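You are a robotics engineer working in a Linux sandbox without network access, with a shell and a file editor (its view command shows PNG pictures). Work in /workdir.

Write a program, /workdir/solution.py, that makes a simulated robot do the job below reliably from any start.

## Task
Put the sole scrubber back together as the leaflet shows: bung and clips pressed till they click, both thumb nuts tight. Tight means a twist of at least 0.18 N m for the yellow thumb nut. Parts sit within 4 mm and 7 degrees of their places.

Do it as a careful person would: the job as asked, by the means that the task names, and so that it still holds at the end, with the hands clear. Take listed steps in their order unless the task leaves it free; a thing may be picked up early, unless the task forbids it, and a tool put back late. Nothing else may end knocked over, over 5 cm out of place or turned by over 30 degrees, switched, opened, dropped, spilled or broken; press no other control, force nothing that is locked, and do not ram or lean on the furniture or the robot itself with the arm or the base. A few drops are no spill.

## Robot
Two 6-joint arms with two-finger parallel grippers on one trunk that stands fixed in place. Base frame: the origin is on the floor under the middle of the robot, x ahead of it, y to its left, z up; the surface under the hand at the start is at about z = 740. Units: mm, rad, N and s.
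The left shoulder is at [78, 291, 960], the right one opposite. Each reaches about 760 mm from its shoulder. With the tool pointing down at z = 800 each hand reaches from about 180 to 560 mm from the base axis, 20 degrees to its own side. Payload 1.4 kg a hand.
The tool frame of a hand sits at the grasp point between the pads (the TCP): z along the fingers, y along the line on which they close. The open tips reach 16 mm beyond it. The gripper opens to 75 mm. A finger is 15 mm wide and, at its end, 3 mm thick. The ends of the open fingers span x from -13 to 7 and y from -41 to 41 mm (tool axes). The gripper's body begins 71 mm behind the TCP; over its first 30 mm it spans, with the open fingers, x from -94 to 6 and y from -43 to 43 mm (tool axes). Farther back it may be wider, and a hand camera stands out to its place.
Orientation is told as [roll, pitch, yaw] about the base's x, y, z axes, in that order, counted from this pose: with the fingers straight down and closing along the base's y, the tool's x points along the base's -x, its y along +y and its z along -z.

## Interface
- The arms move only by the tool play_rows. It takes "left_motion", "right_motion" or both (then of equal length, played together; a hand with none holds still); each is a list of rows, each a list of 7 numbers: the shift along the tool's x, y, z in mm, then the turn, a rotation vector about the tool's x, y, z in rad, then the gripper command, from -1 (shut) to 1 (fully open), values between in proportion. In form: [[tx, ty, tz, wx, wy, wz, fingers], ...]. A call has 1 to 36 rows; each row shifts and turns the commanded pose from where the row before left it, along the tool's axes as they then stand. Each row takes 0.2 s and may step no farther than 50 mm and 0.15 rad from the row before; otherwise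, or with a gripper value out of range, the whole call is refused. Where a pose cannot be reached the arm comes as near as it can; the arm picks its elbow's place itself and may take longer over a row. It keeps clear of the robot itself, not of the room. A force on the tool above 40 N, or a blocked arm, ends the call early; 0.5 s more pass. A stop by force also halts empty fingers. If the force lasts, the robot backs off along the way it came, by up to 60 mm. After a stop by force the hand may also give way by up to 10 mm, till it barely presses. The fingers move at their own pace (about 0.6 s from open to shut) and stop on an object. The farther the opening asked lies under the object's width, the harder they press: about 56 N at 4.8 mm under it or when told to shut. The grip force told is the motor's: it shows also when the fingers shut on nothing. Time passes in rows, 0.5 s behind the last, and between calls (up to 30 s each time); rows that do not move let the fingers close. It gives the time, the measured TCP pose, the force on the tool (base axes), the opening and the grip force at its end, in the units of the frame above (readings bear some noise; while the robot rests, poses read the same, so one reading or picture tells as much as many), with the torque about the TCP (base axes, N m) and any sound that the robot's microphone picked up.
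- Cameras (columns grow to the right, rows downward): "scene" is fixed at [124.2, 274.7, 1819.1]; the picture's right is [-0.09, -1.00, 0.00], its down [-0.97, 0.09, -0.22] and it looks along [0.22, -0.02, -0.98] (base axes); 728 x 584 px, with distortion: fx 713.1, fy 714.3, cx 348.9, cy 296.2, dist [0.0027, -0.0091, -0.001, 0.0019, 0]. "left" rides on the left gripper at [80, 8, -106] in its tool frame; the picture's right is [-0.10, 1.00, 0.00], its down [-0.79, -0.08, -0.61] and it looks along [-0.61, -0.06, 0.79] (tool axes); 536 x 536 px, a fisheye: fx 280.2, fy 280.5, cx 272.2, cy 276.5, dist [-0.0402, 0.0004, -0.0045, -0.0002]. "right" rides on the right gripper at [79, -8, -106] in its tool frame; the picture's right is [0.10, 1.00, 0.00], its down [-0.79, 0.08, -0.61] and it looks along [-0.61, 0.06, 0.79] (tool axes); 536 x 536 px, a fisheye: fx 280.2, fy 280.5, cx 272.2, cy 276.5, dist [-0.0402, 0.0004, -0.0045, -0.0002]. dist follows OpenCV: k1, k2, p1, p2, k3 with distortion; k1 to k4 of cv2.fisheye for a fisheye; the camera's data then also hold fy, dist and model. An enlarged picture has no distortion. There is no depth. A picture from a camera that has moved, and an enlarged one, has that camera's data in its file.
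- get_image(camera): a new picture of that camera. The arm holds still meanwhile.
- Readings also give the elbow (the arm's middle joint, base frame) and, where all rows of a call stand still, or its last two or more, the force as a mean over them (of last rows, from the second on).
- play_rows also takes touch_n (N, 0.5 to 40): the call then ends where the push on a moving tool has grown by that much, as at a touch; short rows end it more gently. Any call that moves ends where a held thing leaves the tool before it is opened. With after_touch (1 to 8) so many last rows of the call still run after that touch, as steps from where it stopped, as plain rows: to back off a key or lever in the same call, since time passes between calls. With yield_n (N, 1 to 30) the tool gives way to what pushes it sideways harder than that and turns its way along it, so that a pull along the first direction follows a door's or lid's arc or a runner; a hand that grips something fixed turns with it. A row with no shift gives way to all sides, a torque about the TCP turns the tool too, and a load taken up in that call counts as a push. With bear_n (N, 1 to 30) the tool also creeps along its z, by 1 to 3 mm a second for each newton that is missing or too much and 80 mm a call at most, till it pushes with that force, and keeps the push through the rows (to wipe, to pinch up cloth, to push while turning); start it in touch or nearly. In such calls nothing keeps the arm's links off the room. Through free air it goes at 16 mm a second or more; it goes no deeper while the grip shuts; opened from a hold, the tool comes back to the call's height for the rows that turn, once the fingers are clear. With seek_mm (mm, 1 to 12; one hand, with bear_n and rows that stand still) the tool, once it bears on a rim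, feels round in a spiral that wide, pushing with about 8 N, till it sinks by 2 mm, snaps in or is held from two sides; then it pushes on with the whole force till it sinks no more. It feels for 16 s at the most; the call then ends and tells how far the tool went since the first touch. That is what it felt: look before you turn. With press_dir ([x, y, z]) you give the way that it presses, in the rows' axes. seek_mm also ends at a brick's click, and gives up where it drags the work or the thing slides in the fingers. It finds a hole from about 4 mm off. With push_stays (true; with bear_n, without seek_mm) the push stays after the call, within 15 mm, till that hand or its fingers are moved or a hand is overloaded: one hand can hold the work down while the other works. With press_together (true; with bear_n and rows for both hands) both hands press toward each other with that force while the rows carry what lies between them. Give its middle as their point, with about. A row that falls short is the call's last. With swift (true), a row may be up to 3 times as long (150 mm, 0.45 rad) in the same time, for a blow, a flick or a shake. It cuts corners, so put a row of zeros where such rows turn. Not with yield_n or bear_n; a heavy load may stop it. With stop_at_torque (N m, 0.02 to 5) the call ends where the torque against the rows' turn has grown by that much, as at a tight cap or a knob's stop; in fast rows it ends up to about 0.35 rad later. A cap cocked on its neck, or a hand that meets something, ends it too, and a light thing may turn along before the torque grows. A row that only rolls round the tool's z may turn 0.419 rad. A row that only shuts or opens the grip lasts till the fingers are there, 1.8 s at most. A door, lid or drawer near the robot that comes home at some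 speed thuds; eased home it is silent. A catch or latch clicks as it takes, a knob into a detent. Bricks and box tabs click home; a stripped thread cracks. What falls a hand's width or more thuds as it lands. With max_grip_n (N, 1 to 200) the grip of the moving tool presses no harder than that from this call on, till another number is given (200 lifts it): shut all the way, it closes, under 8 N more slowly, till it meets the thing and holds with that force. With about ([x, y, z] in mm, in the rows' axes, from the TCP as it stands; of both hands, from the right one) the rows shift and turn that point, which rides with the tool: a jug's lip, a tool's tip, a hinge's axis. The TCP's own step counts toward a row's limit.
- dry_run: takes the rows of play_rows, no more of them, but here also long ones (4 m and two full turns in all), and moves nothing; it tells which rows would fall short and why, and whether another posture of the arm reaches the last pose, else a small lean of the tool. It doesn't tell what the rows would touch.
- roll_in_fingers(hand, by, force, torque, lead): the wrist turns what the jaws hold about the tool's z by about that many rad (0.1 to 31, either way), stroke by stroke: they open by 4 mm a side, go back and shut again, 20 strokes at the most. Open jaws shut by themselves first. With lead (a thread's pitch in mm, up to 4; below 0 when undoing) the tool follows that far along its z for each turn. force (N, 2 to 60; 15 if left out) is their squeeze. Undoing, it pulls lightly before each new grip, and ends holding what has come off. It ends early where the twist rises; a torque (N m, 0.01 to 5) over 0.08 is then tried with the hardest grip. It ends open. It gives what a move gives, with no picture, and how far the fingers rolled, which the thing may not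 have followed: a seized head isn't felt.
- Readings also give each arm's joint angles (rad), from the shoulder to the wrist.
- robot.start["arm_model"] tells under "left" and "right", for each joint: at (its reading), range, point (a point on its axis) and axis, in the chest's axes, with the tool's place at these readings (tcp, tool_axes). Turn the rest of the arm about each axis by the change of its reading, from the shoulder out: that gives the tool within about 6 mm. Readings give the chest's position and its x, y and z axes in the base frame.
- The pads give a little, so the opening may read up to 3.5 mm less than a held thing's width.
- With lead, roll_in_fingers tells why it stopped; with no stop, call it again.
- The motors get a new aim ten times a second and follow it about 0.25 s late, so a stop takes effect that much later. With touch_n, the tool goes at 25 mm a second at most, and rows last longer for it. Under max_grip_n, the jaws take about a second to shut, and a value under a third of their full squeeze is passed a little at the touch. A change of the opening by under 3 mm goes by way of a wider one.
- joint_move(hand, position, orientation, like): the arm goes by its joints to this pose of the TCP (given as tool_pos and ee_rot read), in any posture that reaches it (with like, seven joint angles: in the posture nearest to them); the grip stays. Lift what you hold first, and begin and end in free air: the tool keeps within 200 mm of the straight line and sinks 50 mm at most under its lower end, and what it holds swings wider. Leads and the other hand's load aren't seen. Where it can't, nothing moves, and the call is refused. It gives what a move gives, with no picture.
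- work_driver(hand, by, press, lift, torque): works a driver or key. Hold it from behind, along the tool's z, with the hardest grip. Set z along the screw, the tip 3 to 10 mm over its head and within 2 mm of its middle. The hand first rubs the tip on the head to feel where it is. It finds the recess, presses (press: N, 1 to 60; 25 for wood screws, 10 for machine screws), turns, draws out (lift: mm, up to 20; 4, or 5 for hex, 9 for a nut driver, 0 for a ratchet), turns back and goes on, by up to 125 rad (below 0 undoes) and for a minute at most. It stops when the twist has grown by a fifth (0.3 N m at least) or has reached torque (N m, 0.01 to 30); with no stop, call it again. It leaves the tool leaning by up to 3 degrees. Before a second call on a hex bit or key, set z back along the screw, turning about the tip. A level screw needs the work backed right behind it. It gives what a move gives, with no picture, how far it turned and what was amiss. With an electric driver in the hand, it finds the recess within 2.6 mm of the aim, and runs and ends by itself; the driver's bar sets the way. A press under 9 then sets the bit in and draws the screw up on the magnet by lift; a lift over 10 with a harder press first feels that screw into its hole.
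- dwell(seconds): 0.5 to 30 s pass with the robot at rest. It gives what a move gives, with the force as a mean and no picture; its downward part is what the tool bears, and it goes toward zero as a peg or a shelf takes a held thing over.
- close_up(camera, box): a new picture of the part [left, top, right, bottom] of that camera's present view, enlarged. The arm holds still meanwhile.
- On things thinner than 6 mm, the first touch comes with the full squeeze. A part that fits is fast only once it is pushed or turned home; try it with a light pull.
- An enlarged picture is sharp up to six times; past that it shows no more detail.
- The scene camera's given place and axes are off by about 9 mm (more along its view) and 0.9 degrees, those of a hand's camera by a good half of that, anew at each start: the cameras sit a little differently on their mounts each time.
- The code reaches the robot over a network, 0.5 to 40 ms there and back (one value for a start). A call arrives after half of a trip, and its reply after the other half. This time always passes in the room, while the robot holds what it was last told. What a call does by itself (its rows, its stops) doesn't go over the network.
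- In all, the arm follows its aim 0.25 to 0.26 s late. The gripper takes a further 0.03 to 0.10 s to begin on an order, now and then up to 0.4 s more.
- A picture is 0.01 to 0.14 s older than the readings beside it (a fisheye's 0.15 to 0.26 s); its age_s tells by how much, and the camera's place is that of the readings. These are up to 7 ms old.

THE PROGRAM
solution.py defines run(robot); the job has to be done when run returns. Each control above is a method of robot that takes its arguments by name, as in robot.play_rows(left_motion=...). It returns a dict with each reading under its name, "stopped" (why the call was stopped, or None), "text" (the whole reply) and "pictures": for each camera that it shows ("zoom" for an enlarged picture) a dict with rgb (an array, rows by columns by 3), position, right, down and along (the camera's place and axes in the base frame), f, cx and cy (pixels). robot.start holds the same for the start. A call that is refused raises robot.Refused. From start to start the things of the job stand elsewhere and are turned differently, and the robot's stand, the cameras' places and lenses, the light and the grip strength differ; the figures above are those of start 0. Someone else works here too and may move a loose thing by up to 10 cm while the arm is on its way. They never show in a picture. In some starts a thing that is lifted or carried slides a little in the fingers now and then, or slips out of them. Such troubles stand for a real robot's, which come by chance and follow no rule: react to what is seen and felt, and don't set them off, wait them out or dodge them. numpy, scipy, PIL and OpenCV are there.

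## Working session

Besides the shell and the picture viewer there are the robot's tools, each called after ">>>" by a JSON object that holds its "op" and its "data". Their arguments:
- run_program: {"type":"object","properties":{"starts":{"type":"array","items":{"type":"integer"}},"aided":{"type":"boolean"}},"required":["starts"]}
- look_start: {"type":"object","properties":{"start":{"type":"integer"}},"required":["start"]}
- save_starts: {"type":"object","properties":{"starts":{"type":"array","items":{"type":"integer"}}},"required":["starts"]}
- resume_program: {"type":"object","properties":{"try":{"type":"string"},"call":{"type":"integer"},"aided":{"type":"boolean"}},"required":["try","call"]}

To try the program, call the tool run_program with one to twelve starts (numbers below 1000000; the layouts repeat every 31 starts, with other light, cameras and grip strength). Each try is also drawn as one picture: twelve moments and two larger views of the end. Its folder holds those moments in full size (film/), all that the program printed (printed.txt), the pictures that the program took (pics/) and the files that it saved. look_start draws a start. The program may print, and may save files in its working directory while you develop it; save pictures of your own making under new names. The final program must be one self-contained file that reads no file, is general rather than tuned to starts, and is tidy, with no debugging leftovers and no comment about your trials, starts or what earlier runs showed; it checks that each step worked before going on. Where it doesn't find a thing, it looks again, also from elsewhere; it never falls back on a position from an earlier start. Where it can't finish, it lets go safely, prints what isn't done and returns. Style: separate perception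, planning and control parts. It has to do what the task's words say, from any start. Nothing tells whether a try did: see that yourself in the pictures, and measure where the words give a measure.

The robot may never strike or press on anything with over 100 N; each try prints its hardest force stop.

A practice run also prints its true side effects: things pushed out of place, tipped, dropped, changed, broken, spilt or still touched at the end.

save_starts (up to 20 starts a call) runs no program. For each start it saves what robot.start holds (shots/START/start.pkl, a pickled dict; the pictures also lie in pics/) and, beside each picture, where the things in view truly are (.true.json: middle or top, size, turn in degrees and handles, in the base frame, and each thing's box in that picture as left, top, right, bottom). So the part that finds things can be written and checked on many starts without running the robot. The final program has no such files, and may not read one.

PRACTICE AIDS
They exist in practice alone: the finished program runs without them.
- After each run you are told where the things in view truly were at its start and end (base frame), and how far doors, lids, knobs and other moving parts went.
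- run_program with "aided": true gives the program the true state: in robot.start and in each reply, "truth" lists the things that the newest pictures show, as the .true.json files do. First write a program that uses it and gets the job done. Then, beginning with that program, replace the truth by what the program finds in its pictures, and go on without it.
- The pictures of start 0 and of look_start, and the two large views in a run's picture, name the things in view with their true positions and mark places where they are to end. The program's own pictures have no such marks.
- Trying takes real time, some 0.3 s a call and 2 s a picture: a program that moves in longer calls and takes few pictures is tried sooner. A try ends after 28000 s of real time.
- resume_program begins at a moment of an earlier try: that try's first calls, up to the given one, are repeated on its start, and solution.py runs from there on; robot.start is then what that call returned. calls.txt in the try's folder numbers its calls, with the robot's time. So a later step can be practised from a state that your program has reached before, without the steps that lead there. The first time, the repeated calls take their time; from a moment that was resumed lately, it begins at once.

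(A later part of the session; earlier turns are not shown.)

View /workdir/tmp/a.png

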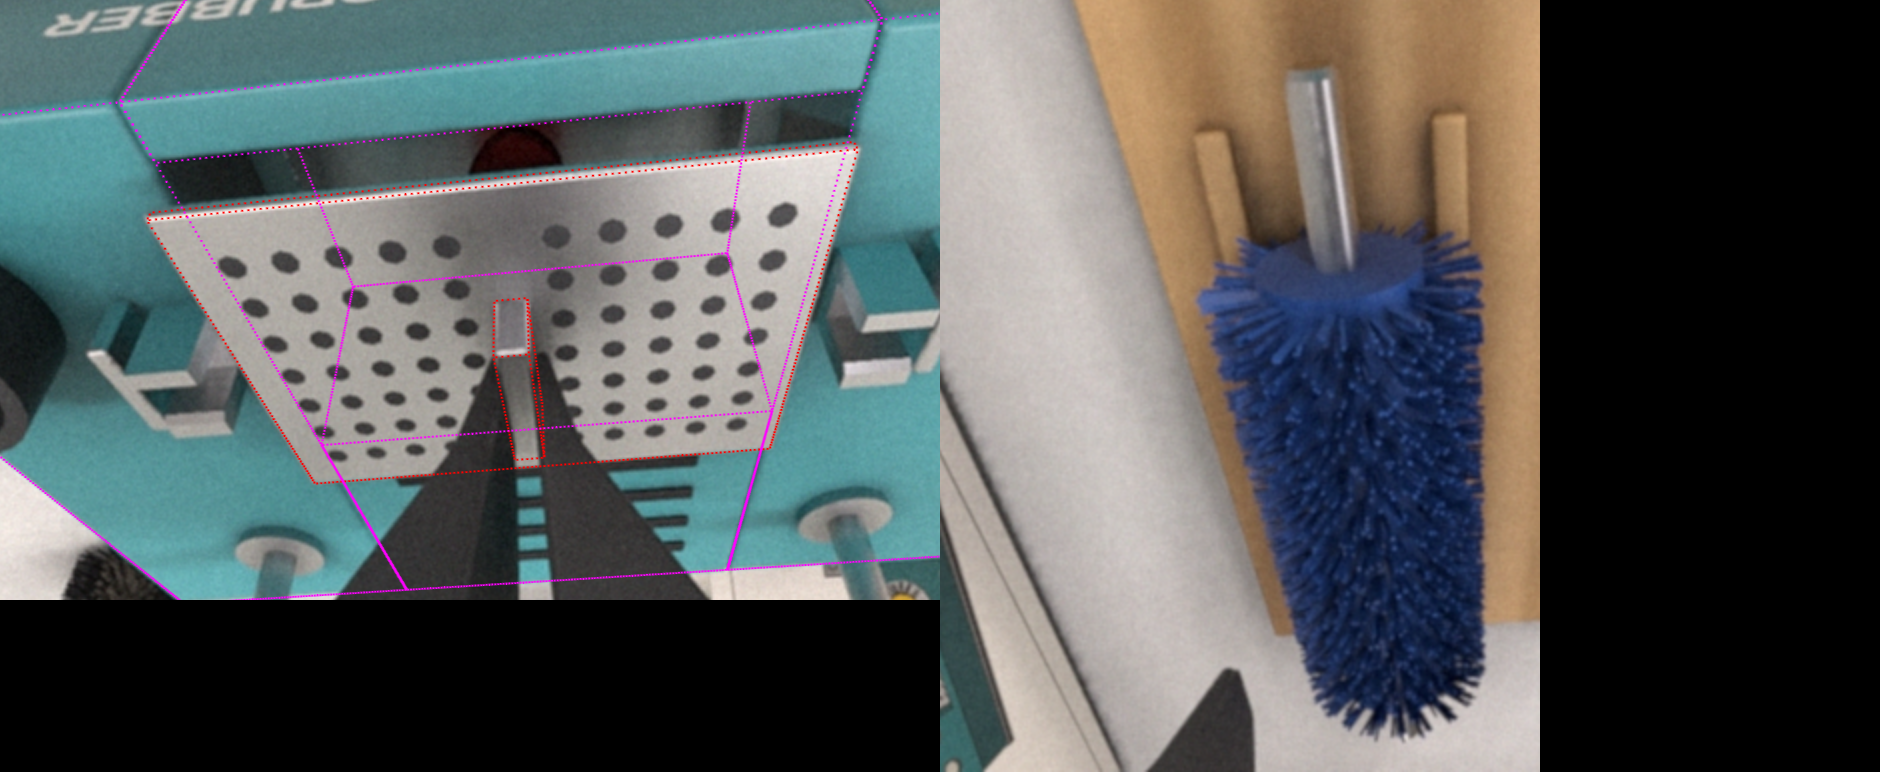

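```bash
cd /workdir; wc -l src/*.py exp/*.py; ls
```

```text
   173 src/a_geom.py
    63 src/b_arm.py
    88 src/c_solids.py
   291 src/e_track.py
   197 src/f_models.py
   133 src/g_calib.py
   225 src/h_find.py
   226 src/p_plan.py
   193 src/r_control.py
   118 src/s_survey.py
    95 src/t_handle.py
    23 exp/common.py
    49 exp/e1.py
    53 exp/e2.py
    44 exp/e3.py
   141 exp/harness.py
    13 exp/m1.py
    50 exp/m2.py
    39 exp/m3.py
  2214 total
ba.py
build.py
bundle.py
dev.py
exp
mkck.py
mont.py
pics
runs
shots
solution.py
src
start0
t1.py
t10.py
t11.py
t12.py
t13.py
t14.py
t15.py
t16.py
t17.py
t18.py
t19.py
t2.py
t20.py
t21.py
t22.py
t23.py
t24.py
t3.py
t4.py
t5.py
t6.py
t7.py
t8.py
t9.py
tmp
viz.py
```

```bash
cd /workdir; cat src/a_geom.py src/b_arm.py src/c_solids.py
```

```text
import functools
import itertools
import math
from dataclasses import dataclass

import cv2
import numpy as np
from scipy import ndimage
from scipy.spatial import ConvexHull
from scipy.spatial.transform import Rotation

# =============================================================================
# Geometry
# =============================================================================

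UP = np.array([0.0, 0.0, 1.0])
TOOL_DOWN = np.diag([-1.0, 1.0, -1.0])
HANDS = ("left", "right")


def vec(*values):
    return np.array(values, float)


def unit(v):
    return v / np.linalg.norm(v, axis=-1, keepdims=True)


def wrap(angle, period=2 * math.pi):
    return (angle + period / 2) % period - period / 2


def turn(rotvec):
    return cv2.Rodrigues(np.asarray(rotvec, float))[0]


def turn_z(angle):
    c, s = math.cos(angle), math.sin(angle)
    return np.array([[c, -s, 0.0], [s, c, 0.0], [0.0, 0.0, 1.0]])


def rotvec_of(R):
    return Rotation.from_matrix(R).as_rotvec()


class Pose:
    """A rigid placement: `a @ b` chains two, `pose(points)` maps points."""

    def __init__(self, R=None, p=None):
        self.R = np.eye(3) if R is None else np.asarray(R, float)
        self.p = np.zeros(3) if p is None else np.asarray(p, float)

    def __matmul__(self, other):
        return Pose(self.R @ other.R, self.R @ other.p + self.p)

    def __call__(self, points):
        return np.asarray(points, float) @ self.R.T + self.p

    def inv(self):
        return Pose(self.R.T, -self.R.T @ self.p)

    def shifted(self, step):
        return Pose(self.R, self.p + step)

    def turned(self, rotvec, about=None):
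        """Turned in the outer frame about a point (its own origin by default)."""
        about = self.p if about is None else about
        R = turn(rotvec)
        return Pose(R @ self.R, about + R @ (self.p - about))

    def toward(self, other, share):
        R = self.R @ turn(share * rotvec_of(self.R.T @ other.R))
        return Pose(R, self.p + share * (other.p - self.p))

    def gap(self, other):
        """Distance and angle to another pose."""
        return np.linalg.norm(other.p - self.p), np.linalg.norm(rotvec_of(self.R.T @ other.R))

    @property
    def yaw(self):
        return math.atan2(self.R[1, 0], self.R[0, 0])

    @property
    def lean(self):
        return math.acos(np.clip(self.R[2, 2], -1, 1))

    @property
    def twist(self):
        return np.concatenate([rotvec_of(self.R), self.p])

    def nudged(self, twist):
        return self @ Pose(turn(twist[:3]), twist[3:])


def upright(x, y, z, yaw=0.0):
    return Pose(turn_z(yaw), (x, y, z))


def tool_pose(position, yaw, tilt=0.0):
    """A tool that points down; a tilt above zero lowers its camera and points the fingers along the yaw."""
    return Pose(turn_z(yaw) @ turn((0, -tilt, 0)) @ TOOL_DOWN, position)


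def grid(*ticks):
    return np.stack(np.meshgrid(*ticks, indexing="ij"), -1).reshape(-1, len(ticks)).astype(float)


def both_ways(reach, step):
    return np.arange(-round(reach / step), round(reach / step) + 1) * step


class View:
    """A picture with its lens; `pose` takes camera axes (right, down, along) to the world."""

    def __init__(self, picture):
        self.rgb = np.ascontiguousarray(picture["rgb"], np.uint8)
        self.size = self.rgb.shape[1], self.rgb.shape[0]
        self.focal = vec(picture["f"], picture.get("fy", picture["f"]))
        self.centre = vec(picture["cx"], picture["cy"])
        self.dist = np.asarray(picture.get("dist", np.zeros(5)), float)
        self.fisheye = picture.get("model") == "fisheye"
        u, _, vt = np.linalg.svd(np.array([picture["right"], picture["down"], picture["along"]], float).T)
        self.pose = Pose(u @ vt, picture["position"])

    def pixels_of(self, local):
        """Pixels of points in camera axes."""
        x, y, z = np.moveaxis(np.asarray(local, float), -1, 0)
        if self.fisheye:
            r = np.hypot(x, y) + 1e-9
            angle = np.minimum(np.arctan2(r, z), 1.5)
            a2 = angle * angle
            k = self.dist
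            scale = angle * (1 + a2 * (k[0] + a2 * (k[1] + a2 * (k[2] + a2 * k[3])))) / r
            flat = np.stack([x * scale, y * scale], -1)
        else:
            z = np.maximum(z, 1e-3)
            x, y = np.clip(x / z, -3, 3), np.clip(y / z, -3, 3)
            r2 = np.minimum(x * x + y * y, 1.0)
            k1, k2, p1, p2, k3 = self.dist
            radial = 1 + r2 * (k1 + r2 * (k2 + r2 * k3))
            flat = np.stack([x * radial + 2 * p1 * x * y + p2 * (r2 + 2 * x * x),
                             y * radial + p1 * (r2 + 2 * y * y) + 2 * p2 * x * y], -1)
        return flat * self.focal + self.centre

    def rays_of(self, pixels):
        """Unit rays of pixels, in camera axes."""
        flat = (np.asarray(pixels, float) - self.centre) / self.focal
        if self.fisheye:
            r = np.linalg.norm(flat, axis=-1, keepdims=True) + 1e-9
            angle, k = r.copy(), self.dist
            for _ in range(8):
                a2 = np.minimum(angle * angle, 2.2)
                angle = r / (1 + a2 * (k[0] + a2 * (k[1] + a2 * (k[2] + a2 * k[3]))))
            return np.concatenate([flat / r * np.sin(angle), np.cos(angle)], -1)
        ray = np.concatenate([flat, np.ones_like(flat[..., :1])], -1)
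        if self.dist.any():
            for _ in range(4):
                ray[..., :2] += flat - (self.pixels_of(ray) - self.centre) / self.focal
        return unit(ray)

    def project(self, points):
        return self.pixels_of(self.pose.inv()(points))

    def on_level(self, pixels, z):
        """World points where the rays of pixels meet the level z."""
        rays = self.rays_of(pixels) @ self.pose.R.T
        return self.pose.p + rays * ((z - self.pose.p[2]) / np.minimum(rays[..., 2:], -1e-3))

    def inside(self, pixels, margin=2.0):
        ok = np.all((pixels >= margin) & (pixels <= np.subtract(self.size, 1 + margin)), axis=-1)
        if self.fisheye:
            ok &= np.linalg.norm((pixels - self.centre) / self.focal, axis=-1) < 0.98
        return ok


class Kinematics:
    """Closed-form kinematics of one arm, built from the robot's own arm model."""

    JOINTS = [0, 1, 3, 4, 5, 6]

    def __init__(self, start, hand):
        model = start["arm_model"][hand]
        chest = Pose(np.array(start["chest axes"], float).T, start["chest position"])
        self.at = np.array(model["at"])[self.JOINTS]
        self.limits = np.array(model["range"])[self.JOINTS]
        self.points = chest(np.array(model["point"])[self.JOINTS])
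        self.axes = unit(np.array(model["axis"])[self.JOINTS] @ chest.R.T)
        u, _, vt = np.linalg.svd(chest.R @ np.array(model["tool_axes"]).T)
        self.tool = Pose(u @ vt, chest(model["tcp"]))
        self.foot = self.points[0]
        self.roll_sense = np.sign(self.axes[5] @ self.tool.R[:, 2])
        self.normal = self.axes[1]
        self.radial = np.cross(self.normal, UP)
        self.cross = self.points[4] + self.axes[4] * ((self.points[5] - self.points[4]) @ self.axes[4])
        self.shoulder, elbow, wrist, cross = (self._flat(p - self.foot) for p in (*self.points[1:4], self.cross))
        self.upper, self.fore, self.palm = elbow - self.shoulder, wrist - elbow, cross - wrist

    def _flat(self, v):
        return v @ UP + 1j * (v @ self.radial)

    def tool_at(self, q):
        R, p = np.eye(3), np.zeros(3)
        for point, axis, angle in zip(self.points, self.axes, q - self.at):
            step = turn(axis * angle)
            R, p = R @ step, p + R @ (point - step @ point)
        return Pose(R, p) @ self.tool

    def solve(self, R, p):
        """Joint angles for stacks of tool poses, and how many mm of reach are left at each."""
        change = R @ self.tool.R.T
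        cross = p + change @ (self.cross - self.tool.p) - self.foot
        swing = wrap(np.arctan2(cross[:, 1], cross[:, 0]) - math.atan2(self.radial[1], self.radial[0]))
        change = Rotation.from_rotvec(-swing[:, None] * UP).as_matrix() @ change
        yaw_axis, roll_axis = self.axes[4], self.axes[5]
        roll_now = change @ roll_axis
        side = np.cross(yaw_axis, roll_axis) @ self.normal
        lean = math.atan2(roll_axis @ self.normal, abs(side))
        yaw = (np.arcsin(np.clip(roll_now @ self.normal, -1, 1)) - lean) * np.sign(side)
        yawed = Rotation.from_rotvec(yaw[:, None] * yaw_axis).as_matrix()
        pitch = np.angle(self._flat(roll_now) / self._flat(yawed @ roll_axis))
        pitched = Rotation.from_rotvec(pitch[:, None] * self.normal).as_matrix()
        roll = Rotation.from_matrix(np.swapaxes(pitched @ yawed, 1, 2) @ change).as_rotvec() @ roll_axis
        wrist = cross[:, 2] + 1j * np.hypot(cross[:, 0], cross[:, 1]) - self.palm * np.exp(1j * pitch) - self.shoulder
        a, b, span = abs(self.upper), abs(self.fore), np.abs(wrist)
        bend = np.arccos(np.clip((span ** 2 - a * a - b * b) / (2 * a * b), -1, 1))
        lift = wrap(np.angle(wrist) - np.angle(a + b * np.exp(1j * bend)) - np.angle(self.upper))
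        elbow = bend - np.angle(self.fore / self.upper)
        q = self.at + np.stack([swing * self.axes[0, 2], lift, elbow, pitch - lift - elbow, yaw, roll], -1)
        return wrap(q), a + b - span

    def room(self, q):
        """How far the nearest joint is from its stop, counting a degree as 3 mm."""
        return np.degrees(np.minimum(q - self.limits[:, 0], self.limits[:, 1] - q).min(axis=-1)) * 3

    def joints_of(self, pose):
        return self.solve(pose.R[None], pose.p[None])[0][0]


class Solid:
    """A convex body. `top` and `side` tell how strongly its faces show the colour looked for (nan: unknown)."""

    def __init__(self, corners, top=math.nan, side=math.nan):
        self.corners = np.asarray(corners, float)
        self.top, self.side = top, side
        hull = ConvexHull(self.corners)
        self.planes = hull.equations[np.unique(hull.equations.round(4), axis=0, return_index=True)[1]]
        self.middle = (self.corners.min(0) + self.corners.max(0)) / 2
        self.radius = np.linalg.norm(self.corners - self.middle, axis=1).max()
        face, slot = np.nonzero(hull.neighbors > np.arange(len(hull.neighbors))[:, None])
        sides = np.stack([hull.equations[face, :3], hull.equations[hull.neighbors[face, slot], :3]], 1)
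        ends = np.stack([hull.simplices[face, (slot + 1) % 3], hull.simplices[face, (slot + 2) % 3]], 1)
        bent = np.sum(sides[:, 0] * sides[:, 1], axis=1) < 0.9999
        self.ends, self.sides = self.corners[ends[bent]], sides[bent]
        self.triangles = self.corners[hull.simplices]

    def placed(self, pose):
        return Solid(pose(self.corners), self.top, self.side)

    def skin(self, spacing):
        """Points all over the surface, corners first."""
        count = math.ceil(4 * self.radius / spacing)
        shares = grid(range(count + 1), range(count + 1)) / count
        shares = np.column_stack([shares, 1 - shares.sum(axis=1)])
        points = np.vstack([self.corners, (shares[shares[:, 2] > -1e-9] @ self.triangles).reshape(-1, 3)])
        return points[np.unique(np.round(points / spacing), axis=0, return_index=True)[1]]

    def depth(self, points):
        """Roughly the distance of points from the body, below zero inside it."""
        return (points @ self.planes[:, :3].T + self.planes[:, 3]).max(axis=-1)

    def hit(self, eye, rays, swell=0.0):
        """How far each ray goes before it enters the body (inf if never), and whether through the top."""
        reach, on_top = np.full(len(rays), np.inf), np.zeros(len(rays), bool)
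        to_middle = self.middle - eye
        near = np.nonzero(to_middle @ to_middle - (rays @ to_middle) ** 2 < (self.radius + 2 * swell) ** 2)[0]
        slope = rays[near] @ self.planes[:, :3].T + 1e-12
        at = -(self.planes[:, :3] @ eye + self.planes[:, 3] - swell) / slope
        entries = np.where(slope < 0, at, -np.inf)
        first = entries.max(axis=1)
        struck = (first > 0) & (first <= np.where(slope > 0, at, np.inf).min(axis=1))
        reach[near[struck]] = first[struck]
        on_top[near] = self.planes[entries.argmax(axis=1), 2] > 0.6
        return reach, on_top

    def outline(self, eye, spacing):
        """Points, directions and lengths of the pieces of crease and silhouette that face the eye."""
        facing = np.einsum("ekj,ej->ek", self.sides, eye - self.ends[:, 0]) > 0
        crease = np.sum(self.sides[:, 0] * self.sides[:, 1], axis=1) < 0.85
        ends = self.ends[(facing[:, 0] != facing[:, 1]) | (crease & facing[:, 0])]
        span = ends[:, 1] - ends[:, 0]
        length = np.linalg.norm(span, axis=1)
        counts = np.maximum(np.round(length / spacing).astype(int), 1)
        edge = np.repeat(np.arange(len(ends)), counts)
        share = (np.arange(len(edge)) - np.repeat(np.cumsum(counts) - counts, counts) + 0.5) / counts[edge]
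        return ends[edge, 0] + share[:, None] * span[edge], unit(span[edge]), (length / counts)[edge]


def block(x, y, z, *shades):
    return Solid([(a, b, c) for a in x for b in y for c in z], *shades)


def ring_points(radius, z, centre=(0.0, 0.0), count=24):
    angles = np.arange(count) * 2 * math.pi / count
    radius = radius * 2 / (1 + math.cos(math.pi / count))
    return np.stack([centre[0] + radius * np.cos(angles), centre[1] + radius * np.sin(angles), np.full(count, z)], 1)


def drum(radius, z, *shades, centre=(0.0, 0.0), top_radius=None):
    return Solid(np.vstack([ring_points(radius, z[0], centre), ring_points(top_radius or radius, z[1], centre)]), *shades)


def shaft(radius, x, *shades):
    return Solid(np.vstack([ring_points(radius, x[0]), ring_points(radius, x[1])])[:, ::-1], *shades)


def cast(solids, eye, rays, swell=0.0):
    """Distance to the first solid along each ray, and that face's shade (0 where there is none)."""
    reach, shade = np.full(len(rays), np.inf), np.zeros(len(rays))
    for solid in solids:
        at, on_top = solid.hit(eye, rays, swell)
        nearer = at < reach
        reach[nearer] = at[nearer]
        shade[nearer] = np.where(on_top[nearer], solid.top, solid.side)
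    return reach, shade
```

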